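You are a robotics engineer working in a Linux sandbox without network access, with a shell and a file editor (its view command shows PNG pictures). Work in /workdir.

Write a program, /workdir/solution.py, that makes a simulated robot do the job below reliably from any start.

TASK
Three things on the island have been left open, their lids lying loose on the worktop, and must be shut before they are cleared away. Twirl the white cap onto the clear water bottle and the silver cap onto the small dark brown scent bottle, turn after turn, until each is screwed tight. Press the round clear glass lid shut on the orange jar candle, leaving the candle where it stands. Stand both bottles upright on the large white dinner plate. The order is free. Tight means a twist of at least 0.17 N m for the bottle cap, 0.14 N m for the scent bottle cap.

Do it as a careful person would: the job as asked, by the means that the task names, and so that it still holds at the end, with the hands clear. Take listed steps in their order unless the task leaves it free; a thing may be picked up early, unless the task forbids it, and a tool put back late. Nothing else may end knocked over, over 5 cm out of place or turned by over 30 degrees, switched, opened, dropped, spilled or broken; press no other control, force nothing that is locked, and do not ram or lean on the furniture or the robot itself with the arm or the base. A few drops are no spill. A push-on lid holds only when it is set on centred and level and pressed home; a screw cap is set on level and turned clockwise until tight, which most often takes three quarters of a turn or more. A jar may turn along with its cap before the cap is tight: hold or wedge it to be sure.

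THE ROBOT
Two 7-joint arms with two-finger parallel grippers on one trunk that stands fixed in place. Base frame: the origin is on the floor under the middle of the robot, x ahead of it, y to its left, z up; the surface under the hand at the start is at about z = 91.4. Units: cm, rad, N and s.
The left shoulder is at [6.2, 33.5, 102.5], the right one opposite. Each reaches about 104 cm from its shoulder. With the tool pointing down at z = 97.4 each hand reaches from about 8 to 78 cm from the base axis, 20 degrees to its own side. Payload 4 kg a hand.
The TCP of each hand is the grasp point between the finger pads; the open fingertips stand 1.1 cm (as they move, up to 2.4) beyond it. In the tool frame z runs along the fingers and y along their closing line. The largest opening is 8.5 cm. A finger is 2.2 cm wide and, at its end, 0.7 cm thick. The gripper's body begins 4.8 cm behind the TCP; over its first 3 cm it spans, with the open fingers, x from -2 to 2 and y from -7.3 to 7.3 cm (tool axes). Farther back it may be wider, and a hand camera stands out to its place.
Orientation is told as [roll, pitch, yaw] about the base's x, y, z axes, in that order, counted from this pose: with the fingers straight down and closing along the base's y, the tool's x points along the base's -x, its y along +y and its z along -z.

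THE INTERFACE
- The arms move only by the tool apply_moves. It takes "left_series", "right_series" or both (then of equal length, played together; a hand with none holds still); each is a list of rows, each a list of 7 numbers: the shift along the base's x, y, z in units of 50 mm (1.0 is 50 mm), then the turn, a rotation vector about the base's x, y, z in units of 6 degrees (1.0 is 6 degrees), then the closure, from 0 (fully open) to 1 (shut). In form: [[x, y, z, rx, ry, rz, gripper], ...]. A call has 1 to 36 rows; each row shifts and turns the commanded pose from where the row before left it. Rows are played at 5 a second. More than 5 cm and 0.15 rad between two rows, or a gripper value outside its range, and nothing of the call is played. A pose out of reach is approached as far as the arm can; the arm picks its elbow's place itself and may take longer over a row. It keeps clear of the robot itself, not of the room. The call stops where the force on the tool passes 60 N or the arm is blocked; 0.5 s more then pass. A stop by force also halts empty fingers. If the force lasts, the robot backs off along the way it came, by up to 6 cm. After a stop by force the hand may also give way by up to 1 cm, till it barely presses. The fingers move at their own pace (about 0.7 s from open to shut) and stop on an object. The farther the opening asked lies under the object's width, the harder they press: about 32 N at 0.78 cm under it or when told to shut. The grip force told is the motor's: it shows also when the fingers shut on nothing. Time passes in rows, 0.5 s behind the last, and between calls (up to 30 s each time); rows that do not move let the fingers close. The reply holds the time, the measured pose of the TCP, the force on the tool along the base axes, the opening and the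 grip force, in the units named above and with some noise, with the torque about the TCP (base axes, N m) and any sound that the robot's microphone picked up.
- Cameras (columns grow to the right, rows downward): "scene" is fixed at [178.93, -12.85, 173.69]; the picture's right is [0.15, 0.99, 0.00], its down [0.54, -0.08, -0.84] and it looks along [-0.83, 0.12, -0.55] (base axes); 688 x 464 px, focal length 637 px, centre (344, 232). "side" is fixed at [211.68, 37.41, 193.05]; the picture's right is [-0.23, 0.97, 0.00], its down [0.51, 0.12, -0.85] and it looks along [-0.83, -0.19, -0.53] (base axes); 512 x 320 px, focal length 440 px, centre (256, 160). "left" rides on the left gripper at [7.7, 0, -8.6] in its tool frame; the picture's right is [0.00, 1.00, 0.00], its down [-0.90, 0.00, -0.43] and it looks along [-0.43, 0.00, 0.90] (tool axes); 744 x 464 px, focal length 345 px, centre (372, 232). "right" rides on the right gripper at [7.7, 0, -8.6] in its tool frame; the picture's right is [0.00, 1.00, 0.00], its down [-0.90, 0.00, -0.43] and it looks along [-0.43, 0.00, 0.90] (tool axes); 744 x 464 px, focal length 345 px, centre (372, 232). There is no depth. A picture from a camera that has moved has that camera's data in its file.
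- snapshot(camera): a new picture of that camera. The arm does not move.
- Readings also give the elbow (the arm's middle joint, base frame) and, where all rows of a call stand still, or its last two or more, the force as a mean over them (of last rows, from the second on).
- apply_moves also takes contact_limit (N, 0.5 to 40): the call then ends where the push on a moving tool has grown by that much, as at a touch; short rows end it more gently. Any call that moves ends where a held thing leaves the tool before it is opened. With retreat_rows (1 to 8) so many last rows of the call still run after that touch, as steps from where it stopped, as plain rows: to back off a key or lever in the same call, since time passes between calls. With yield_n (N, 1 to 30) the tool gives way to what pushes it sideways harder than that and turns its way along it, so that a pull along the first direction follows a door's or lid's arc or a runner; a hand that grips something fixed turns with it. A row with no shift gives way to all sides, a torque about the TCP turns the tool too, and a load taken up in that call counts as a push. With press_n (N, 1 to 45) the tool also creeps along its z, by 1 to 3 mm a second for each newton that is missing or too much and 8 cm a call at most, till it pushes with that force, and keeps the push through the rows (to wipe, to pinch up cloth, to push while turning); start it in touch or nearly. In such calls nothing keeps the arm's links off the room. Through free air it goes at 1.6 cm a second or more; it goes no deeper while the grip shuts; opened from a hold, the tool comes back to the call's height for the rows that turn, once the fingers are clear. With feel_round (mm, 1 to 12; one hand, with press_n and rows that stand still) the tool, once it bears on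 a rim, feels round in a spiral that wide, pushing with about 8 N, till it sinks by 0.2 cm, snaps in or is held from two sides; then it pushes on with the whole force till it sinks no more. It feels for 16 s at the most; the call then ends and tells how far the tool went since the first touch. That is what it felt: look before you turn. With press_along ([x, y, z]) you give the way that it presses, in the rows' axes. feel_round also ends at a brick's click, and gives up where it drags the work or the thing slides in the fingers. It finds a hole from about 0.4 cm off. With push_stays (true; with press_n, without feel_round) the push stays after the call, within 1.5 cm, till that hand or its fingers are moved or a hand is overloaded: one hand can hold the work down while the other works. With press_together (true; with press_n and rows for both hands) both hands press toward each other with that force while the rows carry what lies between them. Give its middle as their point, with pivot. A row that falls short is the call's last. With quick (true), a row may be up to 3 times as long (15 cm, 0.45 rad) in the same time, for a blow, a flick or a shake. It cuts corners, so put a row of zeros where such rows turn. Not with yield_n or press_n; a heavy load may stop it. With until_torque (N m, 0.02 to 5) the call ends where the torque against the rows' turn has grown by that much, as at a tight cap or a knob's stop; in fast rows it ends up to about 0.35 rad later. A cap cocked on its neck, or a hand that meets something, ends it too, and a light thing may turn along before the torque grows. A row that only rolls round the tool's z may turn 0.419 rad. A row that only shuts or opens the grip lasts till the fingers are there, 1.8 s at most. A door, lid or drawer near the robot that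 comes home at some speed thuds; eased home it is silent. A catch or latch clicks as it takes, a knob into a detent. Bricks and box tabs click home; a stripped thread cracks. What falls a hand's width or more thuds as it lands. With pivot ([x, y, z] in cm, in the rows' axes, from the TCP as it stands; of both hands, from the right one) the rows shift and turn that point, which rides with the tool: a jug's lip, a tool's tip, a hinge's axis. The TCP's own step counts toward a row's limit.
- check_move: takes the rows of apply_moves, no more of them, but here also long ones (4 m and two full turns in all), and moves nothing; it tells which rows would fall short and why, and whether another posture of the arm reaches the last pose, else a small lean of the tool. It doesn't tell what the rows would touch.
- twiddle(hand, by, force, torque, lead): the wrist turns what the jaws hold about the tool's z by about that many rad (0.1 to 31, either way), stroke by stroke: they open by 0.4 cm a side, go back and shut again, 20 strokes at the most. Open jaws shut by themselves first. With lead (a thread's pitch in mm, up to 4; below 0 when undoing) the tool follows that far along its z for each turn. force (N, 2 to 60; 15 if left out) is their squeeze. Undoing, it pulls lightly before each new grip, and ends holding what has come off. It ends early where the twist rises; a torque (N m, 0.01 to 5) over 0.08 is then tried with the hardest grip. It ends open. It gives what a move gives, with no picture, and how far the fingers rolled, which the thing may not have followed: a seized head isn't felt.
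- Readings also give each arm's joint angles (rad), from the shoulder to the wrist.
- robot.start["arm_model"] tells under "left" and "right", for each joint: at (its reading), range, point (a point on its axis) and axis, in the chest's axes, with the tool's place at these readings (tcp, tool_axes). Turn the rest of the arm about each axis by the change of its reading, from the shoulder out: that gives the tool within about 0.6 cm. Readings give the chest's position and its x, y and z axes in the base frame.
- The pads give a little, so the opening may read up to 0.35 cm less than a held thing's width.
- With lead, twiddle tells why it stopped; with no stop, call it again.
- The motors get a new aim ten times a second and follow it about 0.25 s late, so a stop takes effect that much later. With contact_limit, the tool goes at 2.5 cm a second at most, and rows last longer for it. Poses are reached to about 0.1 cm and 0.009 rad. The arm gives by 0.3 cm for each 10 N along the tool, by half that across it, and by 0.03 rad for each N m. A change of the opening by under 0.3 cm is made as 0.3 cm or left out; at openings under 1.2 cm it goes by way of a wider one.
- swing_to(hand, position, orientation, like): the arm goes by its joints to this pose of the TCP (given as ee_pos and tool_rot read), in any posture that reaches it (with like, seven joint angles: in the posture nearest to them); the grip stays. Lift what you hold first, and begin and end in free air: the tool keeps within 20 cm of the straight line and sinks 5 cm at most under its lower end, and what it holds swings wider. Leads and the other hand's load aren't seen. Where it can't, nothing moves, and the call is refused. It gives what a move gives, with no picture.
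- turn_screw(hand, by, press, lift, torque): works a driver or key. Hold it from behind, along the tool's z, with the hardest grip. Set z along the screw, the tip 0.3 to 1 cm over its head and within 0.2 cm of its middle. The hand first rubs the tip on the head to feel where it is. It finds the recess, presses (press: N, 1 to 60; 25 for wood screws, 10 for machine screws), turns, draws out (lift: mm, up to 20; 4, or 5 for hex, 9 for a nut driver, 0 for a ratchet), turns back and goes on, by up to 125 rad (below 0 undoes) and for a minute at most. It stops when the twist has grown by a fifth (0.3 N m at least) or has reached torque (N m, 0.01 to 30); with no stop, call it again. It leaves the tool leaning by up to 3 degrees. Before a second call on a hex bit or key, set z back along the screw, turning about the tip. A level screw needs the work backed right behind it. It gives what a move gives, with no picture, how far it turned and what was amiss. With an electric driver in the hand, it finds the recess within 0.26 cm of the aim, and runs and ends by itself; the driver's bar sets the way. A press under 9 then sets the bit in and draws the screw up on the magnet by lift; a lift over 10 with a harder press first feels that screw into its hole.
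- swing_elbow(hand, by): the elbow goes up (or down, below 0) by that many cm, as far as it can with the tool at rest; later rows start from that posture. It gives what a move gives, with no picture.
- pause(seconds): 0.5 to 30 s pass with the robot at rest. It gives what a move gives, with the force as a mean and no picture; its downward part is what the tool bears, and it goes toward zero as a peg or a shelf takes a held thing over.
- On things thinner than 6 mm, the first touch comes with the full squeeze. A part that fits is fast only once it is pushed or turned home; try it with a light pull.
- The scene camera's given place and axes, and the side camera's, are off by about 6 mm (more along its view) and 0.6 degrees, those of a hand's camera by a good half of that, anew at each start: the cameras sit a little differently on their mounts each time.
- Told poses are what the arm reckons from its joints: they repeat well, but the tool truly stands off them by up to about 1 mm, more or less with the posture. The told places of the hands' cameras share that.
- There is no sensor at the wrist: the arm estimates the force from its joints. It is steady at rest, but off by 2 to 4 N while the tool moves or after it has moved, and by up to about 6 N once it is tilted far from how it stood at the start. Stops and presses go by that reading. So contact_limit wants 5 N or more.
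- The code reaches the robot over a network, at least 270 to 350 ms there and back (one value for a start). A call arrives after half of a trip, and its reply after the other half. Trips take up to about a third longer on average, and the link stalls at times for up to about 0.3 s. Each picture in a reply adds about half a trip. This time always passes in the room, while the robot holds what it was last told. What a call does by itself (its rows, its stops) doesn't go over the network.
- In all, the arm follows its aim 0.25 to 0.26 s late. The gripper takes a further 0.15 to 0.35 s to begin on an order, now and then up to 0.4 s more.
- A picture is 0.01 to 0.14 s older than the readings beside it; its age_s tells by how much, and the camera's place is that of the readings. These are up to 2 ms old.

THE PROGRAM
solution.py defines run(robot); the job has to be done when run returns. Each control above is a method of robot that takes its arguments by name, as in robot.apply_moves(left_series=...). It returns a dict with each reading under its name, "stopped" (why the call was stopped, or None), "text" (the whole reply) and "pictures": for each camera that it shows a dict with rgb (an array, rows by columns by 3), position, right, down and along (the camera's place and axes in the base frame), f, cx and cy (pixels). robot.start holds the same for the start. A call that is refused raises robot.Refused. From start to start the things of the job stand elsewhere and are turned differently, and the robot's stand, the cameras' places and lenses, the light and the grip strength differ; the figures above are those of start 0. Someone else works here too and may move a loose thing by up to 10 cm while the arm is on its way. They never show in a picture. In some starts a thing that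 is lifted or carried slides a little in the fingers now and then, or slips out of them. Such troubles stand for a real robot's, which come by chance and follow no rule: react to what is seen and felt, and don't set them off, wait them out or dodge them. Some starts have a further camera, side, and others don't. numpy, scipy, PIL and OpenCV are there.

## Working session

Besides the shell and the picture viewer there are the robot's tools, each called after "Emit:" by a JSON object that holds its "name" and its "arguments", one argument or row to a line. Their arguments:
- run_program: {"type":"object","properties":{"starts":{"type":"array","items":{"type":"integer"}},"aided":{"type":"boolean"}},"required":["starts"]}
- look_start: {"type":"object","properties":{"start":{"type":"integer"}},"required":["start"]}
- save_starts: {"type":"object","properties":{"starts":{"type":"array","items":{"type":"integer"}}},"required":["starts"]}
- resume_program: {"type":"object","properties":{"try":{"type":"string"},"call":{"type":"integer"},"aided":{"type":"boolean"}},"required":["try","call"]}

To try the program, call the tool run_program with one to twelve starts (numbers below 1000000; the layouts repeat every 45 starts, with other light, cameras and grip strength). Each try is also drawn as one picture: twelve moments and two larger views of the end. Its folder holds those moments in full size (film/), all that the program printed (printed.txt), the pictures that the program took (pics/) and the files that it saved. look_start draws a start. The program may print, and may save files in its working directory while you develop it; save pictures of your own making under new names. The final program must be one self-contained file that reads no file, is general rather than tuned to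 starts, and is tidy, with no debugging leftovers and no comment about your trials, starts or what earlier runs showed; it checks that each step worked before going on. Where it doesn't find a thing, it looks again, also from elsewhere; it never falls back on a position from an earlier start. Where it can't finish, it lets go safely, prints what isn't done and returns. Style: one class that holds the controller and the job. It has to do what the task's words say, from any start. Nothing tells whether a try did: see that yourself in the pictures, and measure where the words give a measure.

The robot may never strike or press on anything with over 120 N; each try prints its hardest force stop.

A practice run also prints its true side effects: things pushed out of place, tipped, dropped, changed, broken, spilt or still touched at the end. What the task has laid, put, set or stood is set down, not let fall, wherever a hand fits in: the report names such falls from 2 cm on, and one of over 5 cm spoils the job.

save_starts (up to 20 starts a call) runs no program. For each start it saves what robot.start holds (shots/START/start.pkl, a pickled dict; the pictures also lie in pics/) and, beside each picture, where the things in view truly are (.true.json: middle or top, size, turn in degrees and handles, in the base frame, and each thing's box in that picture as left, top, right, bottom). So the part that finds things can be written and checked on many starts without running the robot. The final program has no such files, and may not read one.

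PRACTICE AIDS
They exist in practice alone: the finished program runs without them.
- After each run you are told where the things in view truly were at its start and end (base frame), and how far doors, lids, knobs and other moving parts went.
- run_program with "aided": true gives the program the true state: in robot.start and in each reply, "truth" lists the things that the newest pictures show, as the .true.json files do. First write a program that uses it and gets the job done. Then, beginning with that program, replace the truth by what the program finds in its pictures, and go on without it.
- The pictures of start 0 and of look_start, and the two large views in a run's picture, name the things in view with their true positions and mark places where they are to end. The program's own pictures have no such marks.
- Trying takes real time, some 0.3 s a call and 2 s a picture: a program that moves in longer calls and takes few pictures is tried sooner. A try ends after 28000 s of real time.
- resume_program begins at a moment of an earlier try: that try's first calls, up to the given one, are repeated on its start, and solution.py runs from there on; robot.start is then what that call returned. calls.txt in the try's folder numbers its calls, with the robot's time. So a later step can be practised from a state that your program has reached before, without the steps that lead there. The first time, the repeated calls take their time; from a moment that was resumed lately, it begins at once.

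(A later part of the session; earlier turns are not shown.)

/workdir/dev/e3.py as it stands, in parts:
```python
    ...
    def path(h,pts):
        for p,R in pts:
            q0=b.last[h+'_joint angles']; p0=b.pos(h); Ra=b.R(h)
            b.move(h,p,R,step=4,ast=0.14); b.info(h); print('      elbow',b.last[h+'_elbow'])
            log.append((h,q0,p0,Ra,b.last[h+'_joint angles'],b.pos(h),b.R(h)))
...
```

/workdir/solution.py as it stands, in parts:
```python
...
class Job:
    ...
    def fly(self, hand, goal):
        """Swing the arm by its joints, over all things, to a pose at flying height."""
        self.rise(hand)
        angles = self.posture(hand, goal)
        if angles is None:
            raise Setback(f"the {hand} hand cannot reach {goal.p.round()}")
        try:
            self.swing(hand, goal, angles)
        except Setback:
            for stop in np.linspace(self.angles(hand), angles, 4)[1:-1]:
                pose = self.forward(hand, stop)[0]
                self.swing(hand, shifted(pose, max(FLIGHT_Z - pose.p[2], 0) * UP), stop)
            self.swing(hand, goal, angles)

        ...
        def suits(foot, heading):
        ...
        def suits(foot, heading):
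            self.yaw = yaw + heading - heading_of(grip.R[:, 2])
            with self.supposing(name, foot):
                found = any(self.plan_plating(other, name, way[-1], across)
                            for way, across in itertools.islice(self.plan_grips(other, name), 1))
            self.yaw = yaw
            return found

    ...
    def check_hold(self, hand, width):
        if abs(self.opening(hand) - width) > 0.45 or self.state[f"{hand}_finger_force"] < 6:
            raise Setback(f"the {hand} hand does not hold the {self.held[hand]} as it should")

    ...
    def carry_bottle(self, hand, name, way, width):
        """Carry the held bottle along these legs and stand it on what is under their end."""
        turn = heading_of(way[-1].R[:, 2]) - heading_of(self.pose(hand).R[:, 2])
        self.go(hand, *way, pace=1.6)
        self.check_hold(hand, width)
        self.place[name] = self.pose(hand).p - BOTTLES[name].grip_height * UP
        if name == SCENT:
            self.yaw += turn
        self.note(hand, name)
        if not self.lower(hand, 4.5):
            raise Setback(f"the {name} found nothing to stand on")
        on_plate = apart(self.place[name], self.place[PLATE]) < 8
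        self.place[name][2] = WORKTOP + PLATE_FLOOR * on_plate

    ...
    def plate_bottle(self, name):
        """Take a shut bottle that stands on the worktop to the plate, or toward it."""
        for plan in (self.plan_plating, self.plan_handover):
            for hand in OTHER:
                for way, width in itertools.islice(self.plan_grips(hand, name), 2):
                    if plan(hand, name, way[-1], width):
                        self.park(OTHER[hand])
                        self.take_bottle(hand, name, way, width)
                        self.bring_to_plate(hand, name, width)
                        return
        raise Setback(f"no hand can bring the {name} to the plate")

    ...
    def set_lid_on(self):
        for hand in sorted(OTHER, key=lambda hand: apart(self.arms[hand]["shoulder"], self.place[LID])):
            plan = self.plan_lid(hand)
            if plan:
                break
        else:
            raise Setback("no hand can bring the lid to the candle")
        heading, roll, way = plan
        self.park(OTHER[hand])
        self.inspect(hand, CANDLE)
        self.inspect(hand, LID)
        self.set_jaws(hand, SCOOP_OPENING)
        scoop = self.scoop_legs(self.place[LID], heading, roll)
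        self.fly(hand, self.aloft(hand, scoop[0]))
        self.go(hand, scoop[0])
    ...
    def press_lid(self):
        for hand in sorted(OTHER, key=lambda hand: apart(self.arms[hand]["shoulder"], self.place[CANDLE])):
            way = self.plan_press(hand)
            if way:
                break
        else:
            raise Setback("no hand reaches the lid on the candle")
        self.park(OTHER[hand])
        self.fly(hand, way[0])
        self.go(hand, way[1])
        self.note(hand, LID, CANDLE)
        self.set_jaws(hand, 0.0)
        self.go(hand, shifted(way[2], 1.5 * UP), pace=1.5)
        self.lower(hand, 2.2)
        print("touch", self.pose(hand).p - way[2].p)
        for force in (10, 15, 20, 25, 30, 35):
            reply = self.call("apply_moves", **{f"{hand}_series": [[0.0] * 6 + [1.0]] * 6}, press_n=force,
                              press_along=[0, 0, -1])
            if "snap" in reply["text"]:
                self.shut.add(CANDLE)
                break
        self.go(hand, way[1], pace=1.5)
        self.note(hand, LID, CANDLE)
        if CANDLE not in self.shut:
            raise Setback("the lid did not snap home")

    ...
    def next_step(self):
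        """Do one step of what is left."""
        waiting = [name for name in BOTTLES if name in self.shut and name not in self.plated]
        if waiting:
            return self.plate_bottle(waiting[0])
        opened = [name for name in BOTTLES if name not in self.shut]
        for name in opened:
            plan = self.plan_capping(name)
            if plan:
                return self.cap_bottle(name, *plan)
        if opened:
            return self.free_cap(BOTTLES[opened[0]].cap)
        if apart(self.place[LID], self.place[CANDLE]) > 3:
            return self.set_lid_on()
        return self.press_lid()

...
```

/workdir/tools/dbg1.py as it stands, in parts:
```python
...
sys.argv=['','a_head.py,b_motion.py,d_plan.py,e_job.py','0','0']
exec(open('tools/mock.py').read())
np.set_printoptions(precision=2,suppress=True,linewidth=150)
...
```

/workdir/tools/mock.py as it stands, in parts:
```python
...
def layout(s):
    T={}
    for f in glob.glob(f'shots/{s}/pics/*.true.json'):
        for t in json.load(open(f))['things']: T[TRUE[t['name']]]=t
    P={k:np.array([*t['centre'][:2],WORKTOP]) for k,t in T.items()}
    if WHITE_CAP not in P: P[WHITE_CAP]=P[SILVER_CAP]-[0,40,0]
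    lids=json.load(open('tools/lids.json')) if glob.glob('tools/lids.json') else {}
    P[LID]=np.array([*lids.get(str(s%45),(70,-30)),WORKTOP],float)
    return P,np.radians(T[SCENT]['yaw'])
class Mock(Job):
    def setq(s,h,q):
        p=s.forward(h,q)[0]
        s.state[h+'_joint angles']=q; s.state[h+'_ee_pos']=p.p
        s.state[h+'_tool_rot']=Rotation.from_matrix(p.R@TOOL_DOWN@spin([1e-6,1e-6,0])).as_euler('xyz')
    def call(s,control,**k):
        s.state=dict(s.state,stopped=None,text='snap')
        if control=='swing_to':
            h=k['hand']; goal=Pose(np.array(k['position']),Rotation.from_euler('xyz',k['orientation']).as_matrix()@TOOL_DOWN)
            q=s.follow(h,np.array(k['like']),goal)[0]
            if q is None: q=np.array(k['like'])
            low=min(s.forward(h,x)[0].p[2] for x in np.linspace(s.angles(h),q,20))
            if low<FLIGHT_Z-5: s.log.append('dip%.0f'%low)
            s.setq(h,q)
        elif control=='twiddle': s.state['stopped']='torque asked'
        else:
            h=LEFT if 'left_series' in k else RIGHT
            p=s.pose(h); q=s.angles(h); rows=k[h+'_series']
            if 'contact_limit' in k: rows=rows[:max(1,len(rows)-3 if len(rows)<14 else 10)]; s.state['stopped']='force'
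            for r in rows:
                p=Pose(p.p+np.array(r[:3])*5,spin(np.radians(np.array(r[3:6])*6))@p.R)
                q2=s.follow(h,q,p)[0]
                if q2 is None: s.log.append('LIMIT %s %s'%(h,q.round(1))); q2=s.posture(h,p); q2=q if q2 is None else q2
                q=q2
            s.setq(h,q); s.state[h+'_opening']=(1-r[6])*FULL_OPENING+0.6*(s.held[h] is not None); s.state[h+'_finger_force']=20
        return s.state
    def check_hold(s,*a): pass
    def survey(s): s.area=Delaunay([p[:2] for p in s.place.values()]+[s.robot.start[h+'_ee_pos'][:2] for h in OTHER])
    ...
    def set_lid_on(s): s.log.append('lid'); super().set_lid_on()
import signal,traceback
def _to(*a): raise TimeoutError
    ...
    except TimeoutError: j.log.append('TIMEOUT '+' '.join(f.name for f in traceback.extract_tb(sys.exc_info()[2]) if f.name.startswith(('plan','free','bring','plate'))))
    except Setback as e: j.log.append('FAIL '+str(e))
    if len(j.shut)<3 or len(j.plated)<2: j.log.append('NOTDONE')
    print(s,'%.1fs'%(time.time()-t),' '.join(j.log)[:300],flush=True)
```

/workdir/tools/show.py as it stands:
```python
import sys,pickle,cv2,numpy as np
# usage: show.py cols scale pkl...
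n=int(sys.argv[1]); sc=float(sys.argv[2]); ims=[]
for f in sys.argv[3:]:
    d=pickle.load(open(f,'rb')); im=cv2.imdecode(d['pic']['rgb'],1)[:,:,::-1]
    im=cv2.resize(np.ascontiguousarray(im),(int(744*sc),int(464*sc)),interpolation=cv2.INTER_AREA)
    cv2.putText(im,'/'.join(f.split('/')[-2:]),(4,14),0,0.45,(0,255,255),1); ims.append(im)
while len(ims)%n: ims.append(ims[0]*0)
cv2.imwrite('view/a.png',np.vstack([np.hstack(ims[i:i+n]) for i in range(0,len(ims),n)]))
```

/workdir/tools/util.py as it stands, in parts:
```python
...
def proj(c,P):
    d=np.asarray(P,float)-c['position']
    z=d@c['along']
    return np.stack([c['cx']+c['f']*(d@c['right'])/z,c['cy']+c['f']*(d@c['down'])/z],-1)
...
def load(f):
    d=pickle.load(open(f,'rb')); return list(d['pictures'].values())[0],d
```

View /workdir/view/a.png

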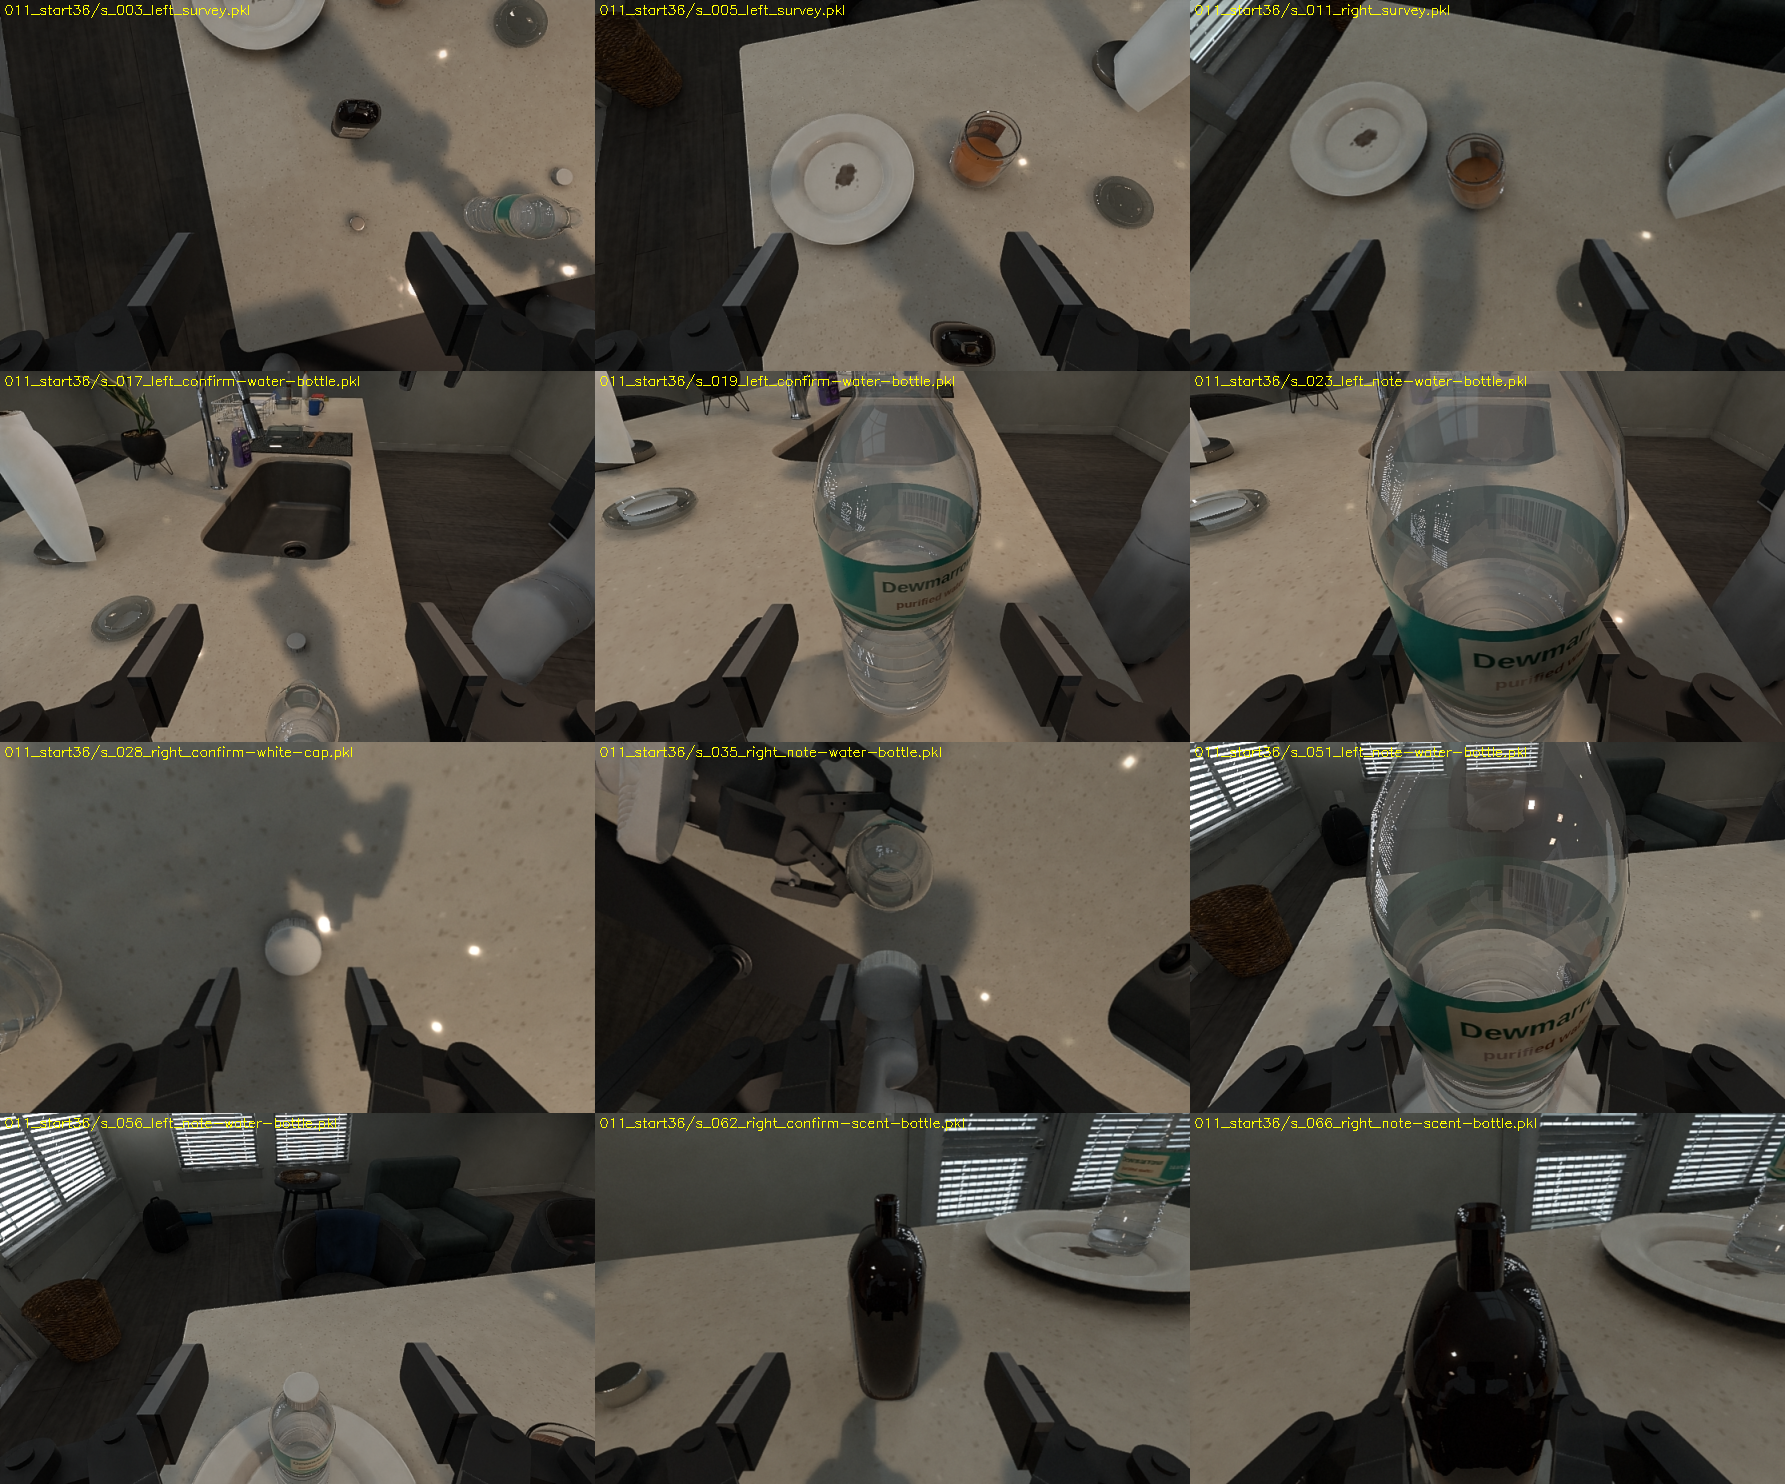

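```bash
cd /workdir; R=runs/011_start36; python3 tools/show.py 3 0.8 $R/s_071* $R/s_080* $R/s_086* $R/s_095* $R/s_104* $R/s_109* $R/s_114* $R/s_119* $R/s_121* $R/s_123* $R/s_131* $R/s_140*
```

```text
(no output)
```

View /workdir/view/a.png

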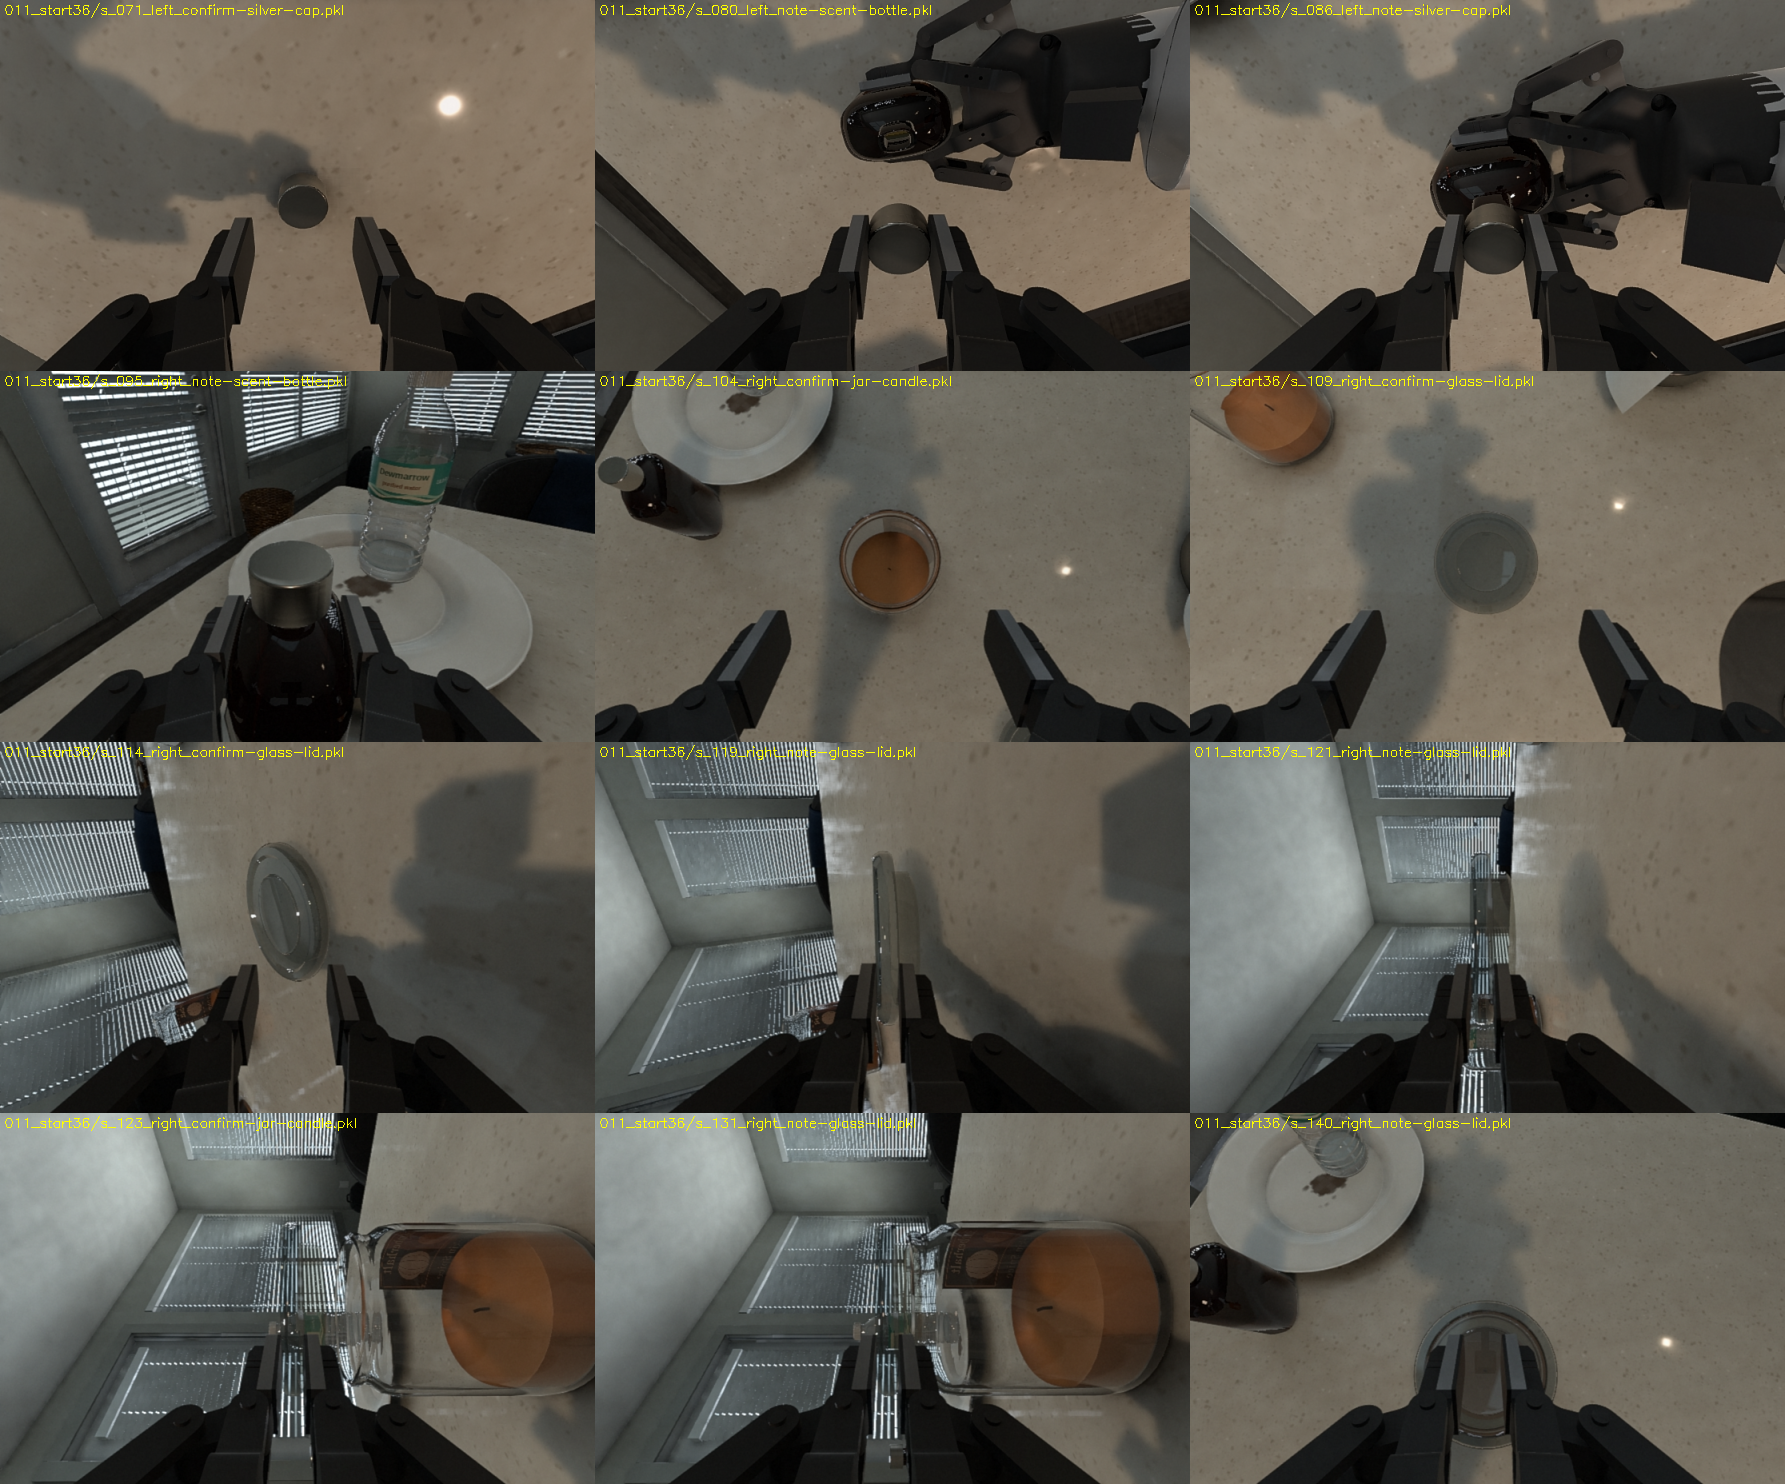

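```bash
cd /workdir; cat > tools/ortho.py <<'E'
import sys,pickle,cv2,numpy as np
sys.path.insert(0,'tools'); from util import *
def ld(f):
    d=pickle.load(open(f,'rb')); d['pic']['rgb']=cv2.imdecode(d['pic']['rgb'],1); 
    for k in ('position','right','down','along'): d['pic'][k]=np.array(d['pic'][k],float)
    return d
def ortho(c,x,y,z,half,n=600):
    g=np.linspace(half,-half,n); X,Y=np.meshgrid(x+g,y+g,indexing='ij')
    uv=proj(c,np.stack([X,Y,np.full_like(X,z)],-1)).astype(np.float32)
    return cv2.remap(c['rgb'],uv[...,0]-.5,uv[...,1]-.5,cv2.INTER_CUBIC)
if __name__=='__main__':
    ims=[]
    for f in ['runs/011_start36/s_005_left_survey.pkl','runs/011_start35/s_005_left_survey.pkl']:
        d=ld(f); t=d['truth']['dinner plate']['centre']
        im=ortho(d['pic'],t[0],t[1],92.1,15)[:,:,::-1].copy(); im=cv2.convertScaleAbs(im,alpha=2.5,beta=-150)
        for r in (6,7,8,9,10): 
            for a in (0,90,180,270): cv2.ellipse(im,(300,300),(r*20,r*20),0,a-4,a+4,(0,0,255),1)
        ims.append(im)
    cv2.imwrite('view/a.png',np.hstack(ims))
E
python3 tools/ortho.py
```

```text
(no output)
```

View /workdir/view/a.png

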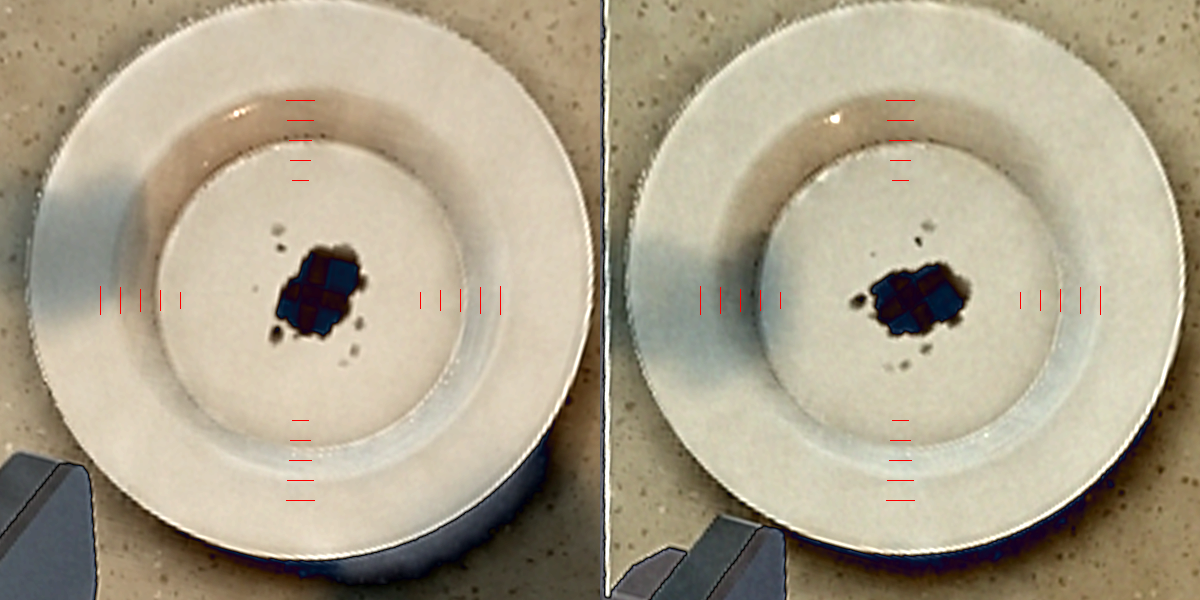

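```bash
cd /workdir; mkdir -p old; cp -r src old/src1
cat > src/a_head.py <<'E'
"""Shut the two bottles and the jar candle, and stand the bottles on the plate.

One hand holds a bottle from the side, where it stands, while the other twirls its cap on from
above. The glass lid is wider than the jaws, so it is scooped up and pinched by its rim. Things are
found by fitting their known outlines to the pictures. Units: cm, rad, N.
"""
import itertools
from collections import namedtuple
from contextlib import contextmanager

import cv2
import numpy as np
from scipy.optimize import least_squares
from scipy.spatial import Delaunay
from scipy.spatial.transform import Rotation

LEFT, RIGHT = "left", "right"
OTHER = {LEFT: RIGHT, RIGHT: LEFT}
UP = np.array([0.0, 0.0, 1.0])
TOOL_DOWN = np.diag([-1.0, 1.0, -1.0])
WORKTOP = 91.4
FLIGHT_Z = WORKTOP + 33.0
FULL_OPENING = 8.53
SIDEWAYS, DOWNWARD = np.radians(11), np.pi / 2

WATER, SCENT, CANDLE, PLATE = "water bottle", "scent bottle", "jar candle", "dinner plate"
WHITE_CAP, SILVER_CAP, LID = "white cap", "silver cap", "glass lid"

Pose = namedtuple("Pose", "p R")
# way: legs from flying height to the gripping pose; angles: the arm's joints at their end.
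Grip = namedtuple("Grip", "hand way angles heading width")
Size = namedtuple("Size", "radius height")
SIZE = {
    WATER: Size(3.3, 18.3), SCENT: Size(3.7, 12.4), CANDLE: Size(5.05, 11.3), PLATE: Size(13.4, 2.5),
    WHITE_CAP: Size(1.58, 1.2), SILVER_CAP: Size(1.35, 1.6), LID: Size(5.05, 2.15),
}

# side, top: the TCP's height and the bottle's width in a grip from there; seat: how far the cap
# sinks over the neck before it is turned; tight: the twist that the cap needs, in N m.
Bottle = namedtuple("Bottle", "cap side top seat tight")
BOTTLES = {
    WATER: Bottle(WHITE_CAP, (7.6, 6.1), (19.0, 2.9), 0.65, 0.17),
    SCENT: Bottle(SILVER_CAP, (5.5, 4.45), (8.7, 4.45), 1.05, 0.14),
}
SCENT_LENGTH = 7.1
THREAD_LEAD_MM = 3.0
PLATE_FLOOR, SLOT_RADIUS = 0.6, 3.95
LIFTS = (2.5, 6.7, 10.5, 17.0, 24.0)
SLIDE_ALLOWANCE = 3.3
SCOOP_OPENING, RIM_THICKNESS = 3.2, 1.05
PLUG_RADIUS, PLUG_HEIGHT = 3.9, 1.1


class Setback(Exception):
    """A step did not work out; the job looks again and takes the step anew."""


def level(heading):
    return np.array([np.cos(heading), np.sin(heading), 0.0])


def frame(heading, pitch, roll=0.0):
    """Tool axes with the fingers along heading, pitch below level; at roll 0 the camera is on top."""
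    z = level(heading) * np.cos(pitch) - UP * np.sin(pitch)
    x = level(heading) * np.sin(pitch) + UP * np.cos(pitch)
    return np.column_stack([x, level(heading - np.pi / 2), z]) @ spin(UP * roll)


def spin(vector):
    return cv2.Rodrigues(np.asarray(vector, float))[0]


def turn_between(a, b):
    return Rotation.from_matrix(b @ a.T).as_rotvec()


def wrap(angle, period=2 * np.pi):
    return (angle + period / 2) % period - period / 2


def fan(most, step):
    """Angles to either side, up to so many degrees, the smallest first."""
    return np.radians(sorted(range(-most, most + 1, step), key=abs))


def heading_of(vector):
    return np.arctan2(vector[1], vector[0])


def apart(a, b):
    return np.hypot(a[0] - b[0], a[1] - b[1])


def shifted(pose, by):
    return Pose(pose.p + by, pose.R)


def legs(poses, step, turn_step):
    """The poses along straight legs through the given ones, without the first."""
    way = []
    for a, b in zip(poses, poses[1:]):
        shift, turn = b.p - a.p, turn_between(a.R, b.R)
        count = int(max(np.linalg.norm(shift) / step, np.linalg.norm(turn) / turn_step)) + 1
        way += [Pose(a.p + shift * t, spin(turn * t) @ a.R) for t in np.arange(1, count + 1) / count]
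    return way


def fingertip(opening):
    """How far the fingertips stand beyond the TCP; the fingers swing on 5.75 cm links."""
    return np.sqrt(5.75 ** 2 - (opening / 2 - 0.57) ** 2) - 3.3


E
cat > src/b_motion.py <<'E'
class Job:
    """The controller and the job."""

    def __init__(self, robot):
        self.robot = robot
        self.state = robot.start
        self.arms = {hand: self.read_arm(hand) for hand in OTHER}
        self.closure = {LEFT: 0.0, RIGHT: 0.0}
        self.held = {LEFT: None, RIGHT: None}
        self.place, self.yaw, self.area = {}, 0.0, None
        self.shut = set()
        self.snapped = False

    # ---------------------------------------------------------------- model of the arms

    def read_arm(self, hand):
        model = self.robot.start["arm_model"][hand]
        chest, axes = np.array(self.state["chest position"]), np.array(self.state["chest axes"])
        points = np.array(model["point"]) @ axes + chest
        tool = Pose(np.array(model["tcp"]) @ axes + chest, (np.array(model["tool_axes"]) @ axes).T)
        return {
            "at": np.array(model["at"]), "range": np.array(model["range"]), "points": points,
            "axes": np.array(model["axis"]) @ axes, "tool": tool,
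            "shoulder": np.array([*points[0, :2], points[1, 2]]),
            "lengths": np.linalg.norm(np.diff([*points[1::2], tool.p], axis=0), axis=1),
        }

    def forward(self, hand, angles):
        """The tool's pose, and each joint's place and axis, at these joint angles."""
        arm = self.arms[hand]
        R, offset, points, axes = np.eye(3), np.zeros(3), [], []
        for point, axis, change in zip(arm["points"], arm["axes"], angles - arm["at"]):
            points.append(R @ point + offset)
            axes.append(R @ axis)
            R = R @ spin(axis * change)
            offset = points[-1] - R @ point
        return Pose(R @ arm["tool"].p + offset, R @ arm["tool"].R), np.array(points), np.array(axes)

    def within_range(self, hand, angles):
        low, high = self.arms[hand]["range"].T
        spare = np.array([0.1, 0.1, 0.1, 0.04, 0.1, 0.06, 0.1])
        return bool(np.all((angles > low + spare) & (angles < high - spare)) and angles[3] > 0.4)

    def posture(self, hand, pose):
        """Joint angles that give this pose with the elbow up, or None."""
        arm = self.arms[hand]
        upper, fore, tool = arm["lengths"]
        wrist = pose.p - tool * pose.R[:, 2] - arm["shoulder"]
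        span = np.linalg.norm(wrist)
        if not upper - fore < span < upper + fore:
            return None
        bend = np.arccos((span ** 2 - upper ** 2 - fore ** 2) / (2 * upper * fore))
        lean = np.arccos(wrist[2] / span) - np.arcsin(fore * np.sin(bend) / span)
        forearm = frame(heading_of(wrist), lean + bend - np.pi / 2)
        a, b, c = Rotation.from_matrix(forearm.T @ pose.R @ spin([1e-6, 0, 0])).as_euler("ZYZ")
        if abs(a) + abs(c) > abs(wrap(a + np.pi)) + abs(wrap(c + np.pi)):
            a, b, c = wrap(a + np.pi), -b, wrap(c + np.pi)
        side = -np.sign(arm["axes"][0][2])
        angles = np.array([-side * heading_of(wrist), lean, 0.0, bend, side * a, -b, side * c])
        return angles if self.within_range(hand, angles) else None

    def follow(self, hand, angles, goal):
        """The joint angles that the arm takes on a short step to goal: it moves its joints least."""
        for _ in range(8):
            pose, points, axes = self.forward(hand, angles)
            error = np.r_[(goal.p - pose.p) / 50, cv2.Rodrigues(goal.R @ pose.R.T)[0].ravel()]
            if np.linalg.norm(error) < 4e-3:
                return (angles, points) if self.within_range(hand, angles) else (None, None)
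            jacobian = np.vstack([np.cross(axes, pose.p - points).T / 50, axes.T])
            angles = angles + jacobian.T @ np.linalg.solve(jacobian @ jacobian.T + 1e-4 * np.eye(6), error)
        return None, None

    @staticmethod
    def hand_balls(opening):
        """Balls (x, y, z, radius in the tool's frame) that fill the gripper, its camera and the wrist."""
        half, tip = opening / 2, fingertip(opening)
        side = [(0, half, tip - 1.0, 1.1), (0, half + 0.6, tip - 3.0, 1.2), (0, half + 1.7, tip - 5.2, 1.5),
                (0, 4.3 + 0.25 * half, -7.3, 1.8), (6.0, 2.5, -16.5, 2.8)]
        middle = [(7.2, 0, -9.6, 2.6), (0, 0, -9.5, 3.8), (0, 0, -13.5, 4.2)]
        middle += [(0, 0, z, 4.7) for z in (-18, -22, -26, -31)]
        return np.array(side + [(x, -y, z, r) for x, y, z, r in side] + middle, float)

    @staticmethod
    def arm_balls(points):
        shoulder, elbow, wrist = points[1::2]
        along = np.linspace(0, 1, 6)[:-1, None]
        centres = np.vstack([shoulder + along * (elbow - shoulder), elbow + along * (wrist - elbow)])
        return np.column_stack([centres, np.full(len(centres), 5.2)])

    @staticmethod
    def carried(balls, poses):
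        places, turns = map(np.array, zip(*poses))
        centres = (balls[:, :3] @ turns.transpose(0, 2, 1) + places[:, None]).reshape(-1, 3)
        return np.column_stack([centres, np.tile(balls[:, 3], len(poses))])

    def columns(self, without):
        """Upright cylinders (x, y, radius, top) round the things that stand about, and the trunk."""
        columns = [(*self.state["chest position"][:2], 8.0, np.inf)]
        for name, foot in self.place.items():
            if name not in without:
                columns.append((*foot[:2], SIZE[name].radius, foot[2] + SIZE[name].height + 0.4 * (name in self.shut)))
        return np.array(columns)

    def gap(self, balls, without):
        """The least distance from any of the balls to a thing."""
        x, y, radius, top = self.columns(without).T[:, :, None]
        beside = np.hypot(balls[:, 0] - x, balls[:, 1] - y) - radius
        return (np.hypot(np.maximum(beside, 0), np.maximum(balls[:, 2] - top, 0)) - balls[:, 3]).min()

    def body(self, hand, angles, opening):
        """Balls round the whole arm at these joint angles; the first ten are its upper arm and forearm."""
        pose, points, _ = self.forward(hand, angles)
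        return np.vstack([self.arm_balls(points), self.carried(self.hand_balls(opening), [pose])])

    def trace(self, hand, poses, opening, without=(), room=1.0, angles=None, load=(), beside=None):
        """The joint angles at the end of straight legs through the poses; None if the way is not clear.

        The arm begins at angles, or with its elbow up. load: balls round what the hand holds.
        beside: balls round the other arm, where that is not parked.
        """
        angles = self.posture(hand, poses[0]) if angles is None else angles
        if angles is None:
            return None
        way = legs(poses, 2.0, 0.12)
        swept = self.carried(np.vstack([self.hand_balls(opening), *load]), way)
        if self.gap(swept, without) < room:
            return None
        links = []
        for pose in way[::-2][::-1]:
            angles, points = self.follow(hand, angles, pose)
            if angles is None or points[3, 2] < WORKTOP + 20:
                return None
            links.append(self.arm_balls(points))
        links = np.vstack(links)
        if self.gap(links, without) < room + 1.5:
            return None
        if beside is not None:
            balls = np.vstack([swept, links])
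            if (np.linalg.norm(balls[:, None, :3] - beside[:, :3], axis=2) - beside[:, 3] - balls[:, 3:]).min() < 2.5:
                return None
        return angles

    # ---------------------------------------------------------------- moving

    def call(self, control, **arguments):
        try:
            self.state = getattr(self.robot, control)(**arguments)
        except self.robot.Refused as refusal:
            raise Setback(f"{control} was refused: {refusal}") from refusal
        self.snapped |= "snap" in self.state["text"].partition("heard")[2]
        return self.state

    def pose(self, hand):
        turn = Rotation.from_euler("xyz", self.state[f"{hand}_tool_rot"]).as_matrix()
        return Pose(np.array(self.state[f"{hand}_ee_pos"]), turn @ TOOL_DOWN)

    def angles(self, hand):
        return np.array(self.state[f"{hand}_joint angles"])

    def opening(self, hand):
        return float(np.clip(self.state[f"{hand}_opening"], 0.0, FULL_OPENING))

    def bearing(self, hand, point):
        return heading_of(point - self.arms[hand]["shoulder"])

    def nearest_first(self, name):
        return sorted(OTHER, key=lambda hand: apart(self.arms[hand]["shoulder"], self.place[name]))

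    def play(self, hand, poses, pace, **options):
        """Move along straight legs at pace cm a row; tell why the move stopped, if it did."""
        way = [self.pose(hand)] + legs([self.pose(hand), *poses], pace, np.clip(0.05 * pace, 0.03, 0.14))
        rows = [[*((b.p - a.p) / 5).tolist(), *(np.degrees(turn_between(a.R, b.R)) / 6).tolist(), self.closure[hand]]
                for a, b in zip(way, way[1:])]
        for first in range(0, len(rows), 36):
            stopped = self.call("apply_moves", **{f"{hand}_series": rows[first:first + 36]}, **options)["stopped"]
            if stopped:
                return stopped
        return None

    def go(self, hand, *poses, pace=4.0):
        stopped = self.play(hand, poses, pace)
        if stopped or np.linalg.norm(self.pose(hand).p - poses[-1].p) > 1.2:
            raise Setback(f"the {hand} hand did not arrive: {stopped or 'it fell short'}")

    def settle(self, hand, pose, within):
        """Take up what the joints have left over of a move to this pose."""
        for _ in range(3):
            if np.linalg.norm(self.pose(hand).p - pose.p) > within:
                self.go(hand, pose, pace=1.0)

    def lower(self, hand, by, pace=0.2):
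        """Go down by so much at most; tell whether something was touched."""
        stopped = self.play(hand, [shifted(self.pose(hand), -by * UP)], pace, contact_limit=6.0)
        if stopped and "force" not in stopped:
            raise Setback(f"the {hand} hand was stopped on its way down: {stopped}")
        return bool(stopped)

    def stand_still(self, hand, rows, **options):
        return self.call("apply_moves", **{f"{hand}_series": [[0.0] * 6 + [self.closure[hand]]] * rows}, **options)

    def set_jaws(self, hand, opening):
        closure = float(np.clip(1 - opening / FULL_OPENING, 0.0, 1.0))
        if abs(closure - self.closure[hand]) > 0.01 or abs(opening - self.opening(hand)) > 0.3:
            self.closure[hand] = closure
            self.stand_still(hand, 1)

    def aloft(self, hand, pose):
        """The pose at flying height over this one; it leans or draws in where the reach asks for that."""
        bearing = self.bearing(hand, pose.p)
        leans = np.radians(range(0, 50, 10)) if pose.R[2, 2] < -0.7 else [0.0]
        for inward, lean in itertools.product(range(0, 40, 4), leans):
            above = Pose(np.array([*pose.p[:2], max(pose.p[2], FLIGHT_Z)]) - inward * level(bearing),
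                         spin(level(bearing - np.pi / 2) * lean) @ pose.R)
            angles = self.posture(hand, above)
            if angles is not None and angles[3] > 0.55:
                return above
        return shifted(pose, max(FLIGHT_Z - pose.p[2], 0) * UP)

    def rise(self, hand):
        now = self.pose(hand)
        if now.p[2] < FLIGHT_Z - 4:
            self.play(hand, [self.aloft(hand, now)], 4.5)
        if self.pose(hand).p[2] < FLIGHT_Z - 8:
            raise Setback(f"the {hand} hand does not come up")

    def fly(self, hand, goal):
        """Go over all things to a pose at flying height, and arrive with the elbow up."""
        self.rise(hand)
        angles = self.posture(hand, goal)
        if angles is None:
            raise Setback(f"the {hand} hand cannot reach {goal.p.round()}")
        straight = self.trace(hand, [self.pose(hand), goal], FULL_OPENING, room=3.0, angles=self.angles(hand))
        if straight is not None and np.abs(straight - angles).max() < 0.45:
            self.play(hand, [goal], 4.8)
        if np.abs(self.angles(hand) - angles).max() > 0.6 or np.linalg.norm(self.pose(hand).p - goal.p) > 1.0:
            try:
                self.swing(hand, goal, angles)
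            except Setback:
                for stop in np.linspace(self.angles(hand), angles, 4)[1:-1]:
                    pose = self.forward(hand, stop)[0]
                    self.swing(hand, shifted(pose, max(FLIGHT_Z - pose.p[2], 0) * UP), stop)
                self.swing(hand, goal, angles)
        if np.linalg.norm(turn_between(self.pose(hand).R, goal.R)) > 0.05:
            self.go(hand, goal)

    def swing(self, hand, goal, angles):
        orientation = Rotation.from_matrix(goal.R @ TOOL_DOWN @ spin([1e-6, 1e-6, 0])).as_euler("xyz")
        reply = self.call("swing_to", hand=hand, position=goal.p.tolist(), orientation=orientation.tolist(),
                          like=angles.tolist())
        if reply["stopped"]:
            raise Setback(f"the {hand} arm was stopped: {reply['stopped']}")

    def park(self, hand):
        """Take the arm out of the other one's way, beside its own shoulder."""
        shoulder = self.arms[hand]["shoulder"]
        heading = np.sign(shoulder[1]) * np.radians(50)
        spot = np.array([*shoulder[:2], FLIGHT_Z + 4]) + 36 * level(heading)
        if np.linalg.norm(self.pose(hand).p - spot) > 2:
            self.fly(hand, Pose(spot, frame(heading, np.radians(75))))

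E
cat > src/d_plan.py <<'E'
    # ---------------------------------------------------------------- planning

    @contextmanager
    def supposing(self, name, foot, yaw=None):
        before = self.place[name], self.yaw
        self.place[name], self.yaw = foot, self.yaw if yaw is None else yaw
        try:
            yield
        finally:
            self.place[name], self.yaw = before

    def on_plate(self, name):
        return apart(self.place[name], self.place[PLATE]) < SLOT_RADIUS + 1.5

    def free_spots(self, name, room):
        """Free places on the stretch of worktop that the things span, the nearest to this thing first."""
        low, high = self.area.min_bound, self.area.max_bound
        grid = np.mgrid[low[0]:high[0]:4.0, low[1]:high[1]:4.0].reshape(2, -1).T
        grid = np.vstack([self.place[name][:2], grid])
        grid = grid[self.area.find_simplex(grid) >= 0]
        columns = self.columns((name,))
        gaps = np.linalg.norm(grid[:, None] - columns[:, :2], axis=2) - columns[:, 2]
        grid = grid[gaps.min(axis=1) > SIZE[name].radius + room]
        grid = grid[np.argsort(np.linalg.norm(grid - self.place[name][:2], axis=1))]
        return [np.array([x, y, WORKTOP]) for x, y in grid]

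    def load_balls(self, name, pose):
        """Balls, in the tool's frame, round a thing that the hand grips at pose; a bottle may slide down."""
        (radius, height), foot = SIZE[name], self.place[name]
        lowest = 0.5 - SLIDE_ALLOWANCE * (name in BOTTLES)
        balls = [(*(foot + (radius - 0.5) * level(a) + z * UP), 0.5)
                 for a in np.arange(12) * np.pi / 6 for z in {lowest, 0.5}]
        balls = np.array(balls + [(*(foot + z * UP), radius) for z in np.arange(radius, height - 1, 3.0)])
        balls[:, :3] = (balls[:, :3] - pose.p) @ pose.R
        return balls

    def plan_carry(self, name, grip, goal, lift, beside=None):
        """Legs that lift a gripped thing so high over the worktop and bring it over or up to goal."""
        hand, start = grip.hand, grip.way[-1]
        load = [self.load_balls(name, start)]
        lifted = shifted(start, max(WORKTOP + lift - self.place[name][2], 0) * UP)
        over = Pose(np.array([*goal.p[:2], max(lifted.p[2], goal.p[2])]), goal.R)
        balls = np.vstack([self.hand_balls(grip.width), *load])
        room = min(0.8, self.gap(self.carried(balls, [lifted]), (name,)) - 0.1)
        if room < 0 or self.gap(self.carried(balls, [over]), (name,)) < min(room, 0.5):
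            return None
        angles = self.trace(hand, [start, lifted], grip.width, self.place, 0.0, grip.angles, beside=beside)
        if angles is None or self.posture(hand, over) is None:
            return None
        across = level(heading_of(over.p - lifted.p) + np.pi / 2)
        turn = turn_between(start.R, goal.R)
        for swerve, share in itertools.product((0, -8, 8, -16, 16, -24, 24), (0.5, 0.0, 1.0)):
            via = Pose((lifted.p + over.p) / 2 + swerve * across, spin(turn * share) @ start.R)
            if swerve and self.area.find_simplex(via.p[:2]) < 0:
                continue
            way = [lifted, via, over]
            if self.trace(hand, way, grip.width, (name,), min(room, 0.5), angles, load, beside) is not None:
                return way
        return None

    def grip_pose(self, name, foot, R):
        """The pose that grips a thing; on a cap the fingertips are just above its lower edge."""
        if name in BOTTLES:
            return Pose(foot + (BOTTLES[name].top if R[2, 2] < -0.7 else BOTTLES[name].side)[0] * UP, R)
        lean = np.hypot(R[0, 2], R[1, 2])
        return Pose(foot + (0.2 + 1.1 * lean) * UP - fingertip(2 * SIZE[name].radius) * R[:, 2], R)

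    @staticmethod
    def gape(name, width):
        """The opening with which the fingers come to a thing and leave it."""
        return min(width + (3.0 if name in BOTTLES else 1.8), FULL_OPENING)

    def plan_approach(self, hand, name, pose, width, room, beside=None):
        """Legs from flying height to a gripping pose, which also serve to leave it, and the joints there."""
        if name not in BOTTLES or pose.R[2, 2] < -0.7:
            steps = [-(7.0 if name == SCENT else 3.5) * pose.R[:, 2]]
        else:
            steps = [-back * level(heading_of(pose.R[:, 2])) + 1.5 * UP for back in (8.0, 4.0)]
        without = (name, PLATE) if apart(pose.p, self.place[PLATE]) < 8 else (name,)
        for step in steps if self.posture(hand, pose) is not None else ():
            ready = shifted(pose, step)
            if self.gap(self.carried(self.hand_balls(self.gape(name, width)), [ready, pose]), without) >= room:
                way = [self.aloft(hand, ready), ready, pose]
                angles = self.trace(hand, way, self.gape(name, width), without, room, beside=beside)
                if angles is not None:
                    return way, angles
        return None

    def plan_grips(self, hand, name, pitch, beside=None):
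        """Ways to take a bottle or a cap with the fingers at this pitch, the best first."""
        foot = self.place[name]
        bearing = self.bearing(hand, foot)
        if name in BOTTLES:
            width = (BOTTLES[name].side if pitch == SIDEWAYS else BOTTLES[name].top)[1]
        else:
            width = 2 * SIZE[name].radius
        options = [(bearing + turn, width) for turn in (fan(120, 12) if pitch == SIDEWAYS else fan(160, 20))]
        if name == SCENT:
            options = [(self.yaw, width), (self.yaw + np.pi, width)]
            options += [(self.yaw + side * np.pi / 2, SCENT_LENGTH) for side in (-1, 1) if pitch == SIDEWAYS]
            options.sort(key=lambda option: abs(wrap(option[0] - bearing)) + 0.3 * option[1])
        for room in (2.0, 0.8):
            for heading, width in list(options):
                pose = self.grip_pose(name, foot, frame(heading, pitch))
                found = self.plan_approach(hand, name, pose, width, room, beside)
                if found:
                    options.remove((heading, width))
                    yield Grip(hand, *found, heading, width)

    def plan_move(self, name, targets, grips=None):
        """A grip, and the lowest legs that carry the thing to above one of the targets (foot, yaw or None)."""
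        if grips is None:
            pitches = (SIDEWAYS, DOWNWARD) if name in BOTTLES else (DOWNWARD, np.radians(72), np.radians(55))
            grips = [grip for pitch, hand in itertools.product(pitches, OTHER)
                     for grip in itertools.islice(self.plan_grips(hand, name, pitch), 2)]
        goals = []
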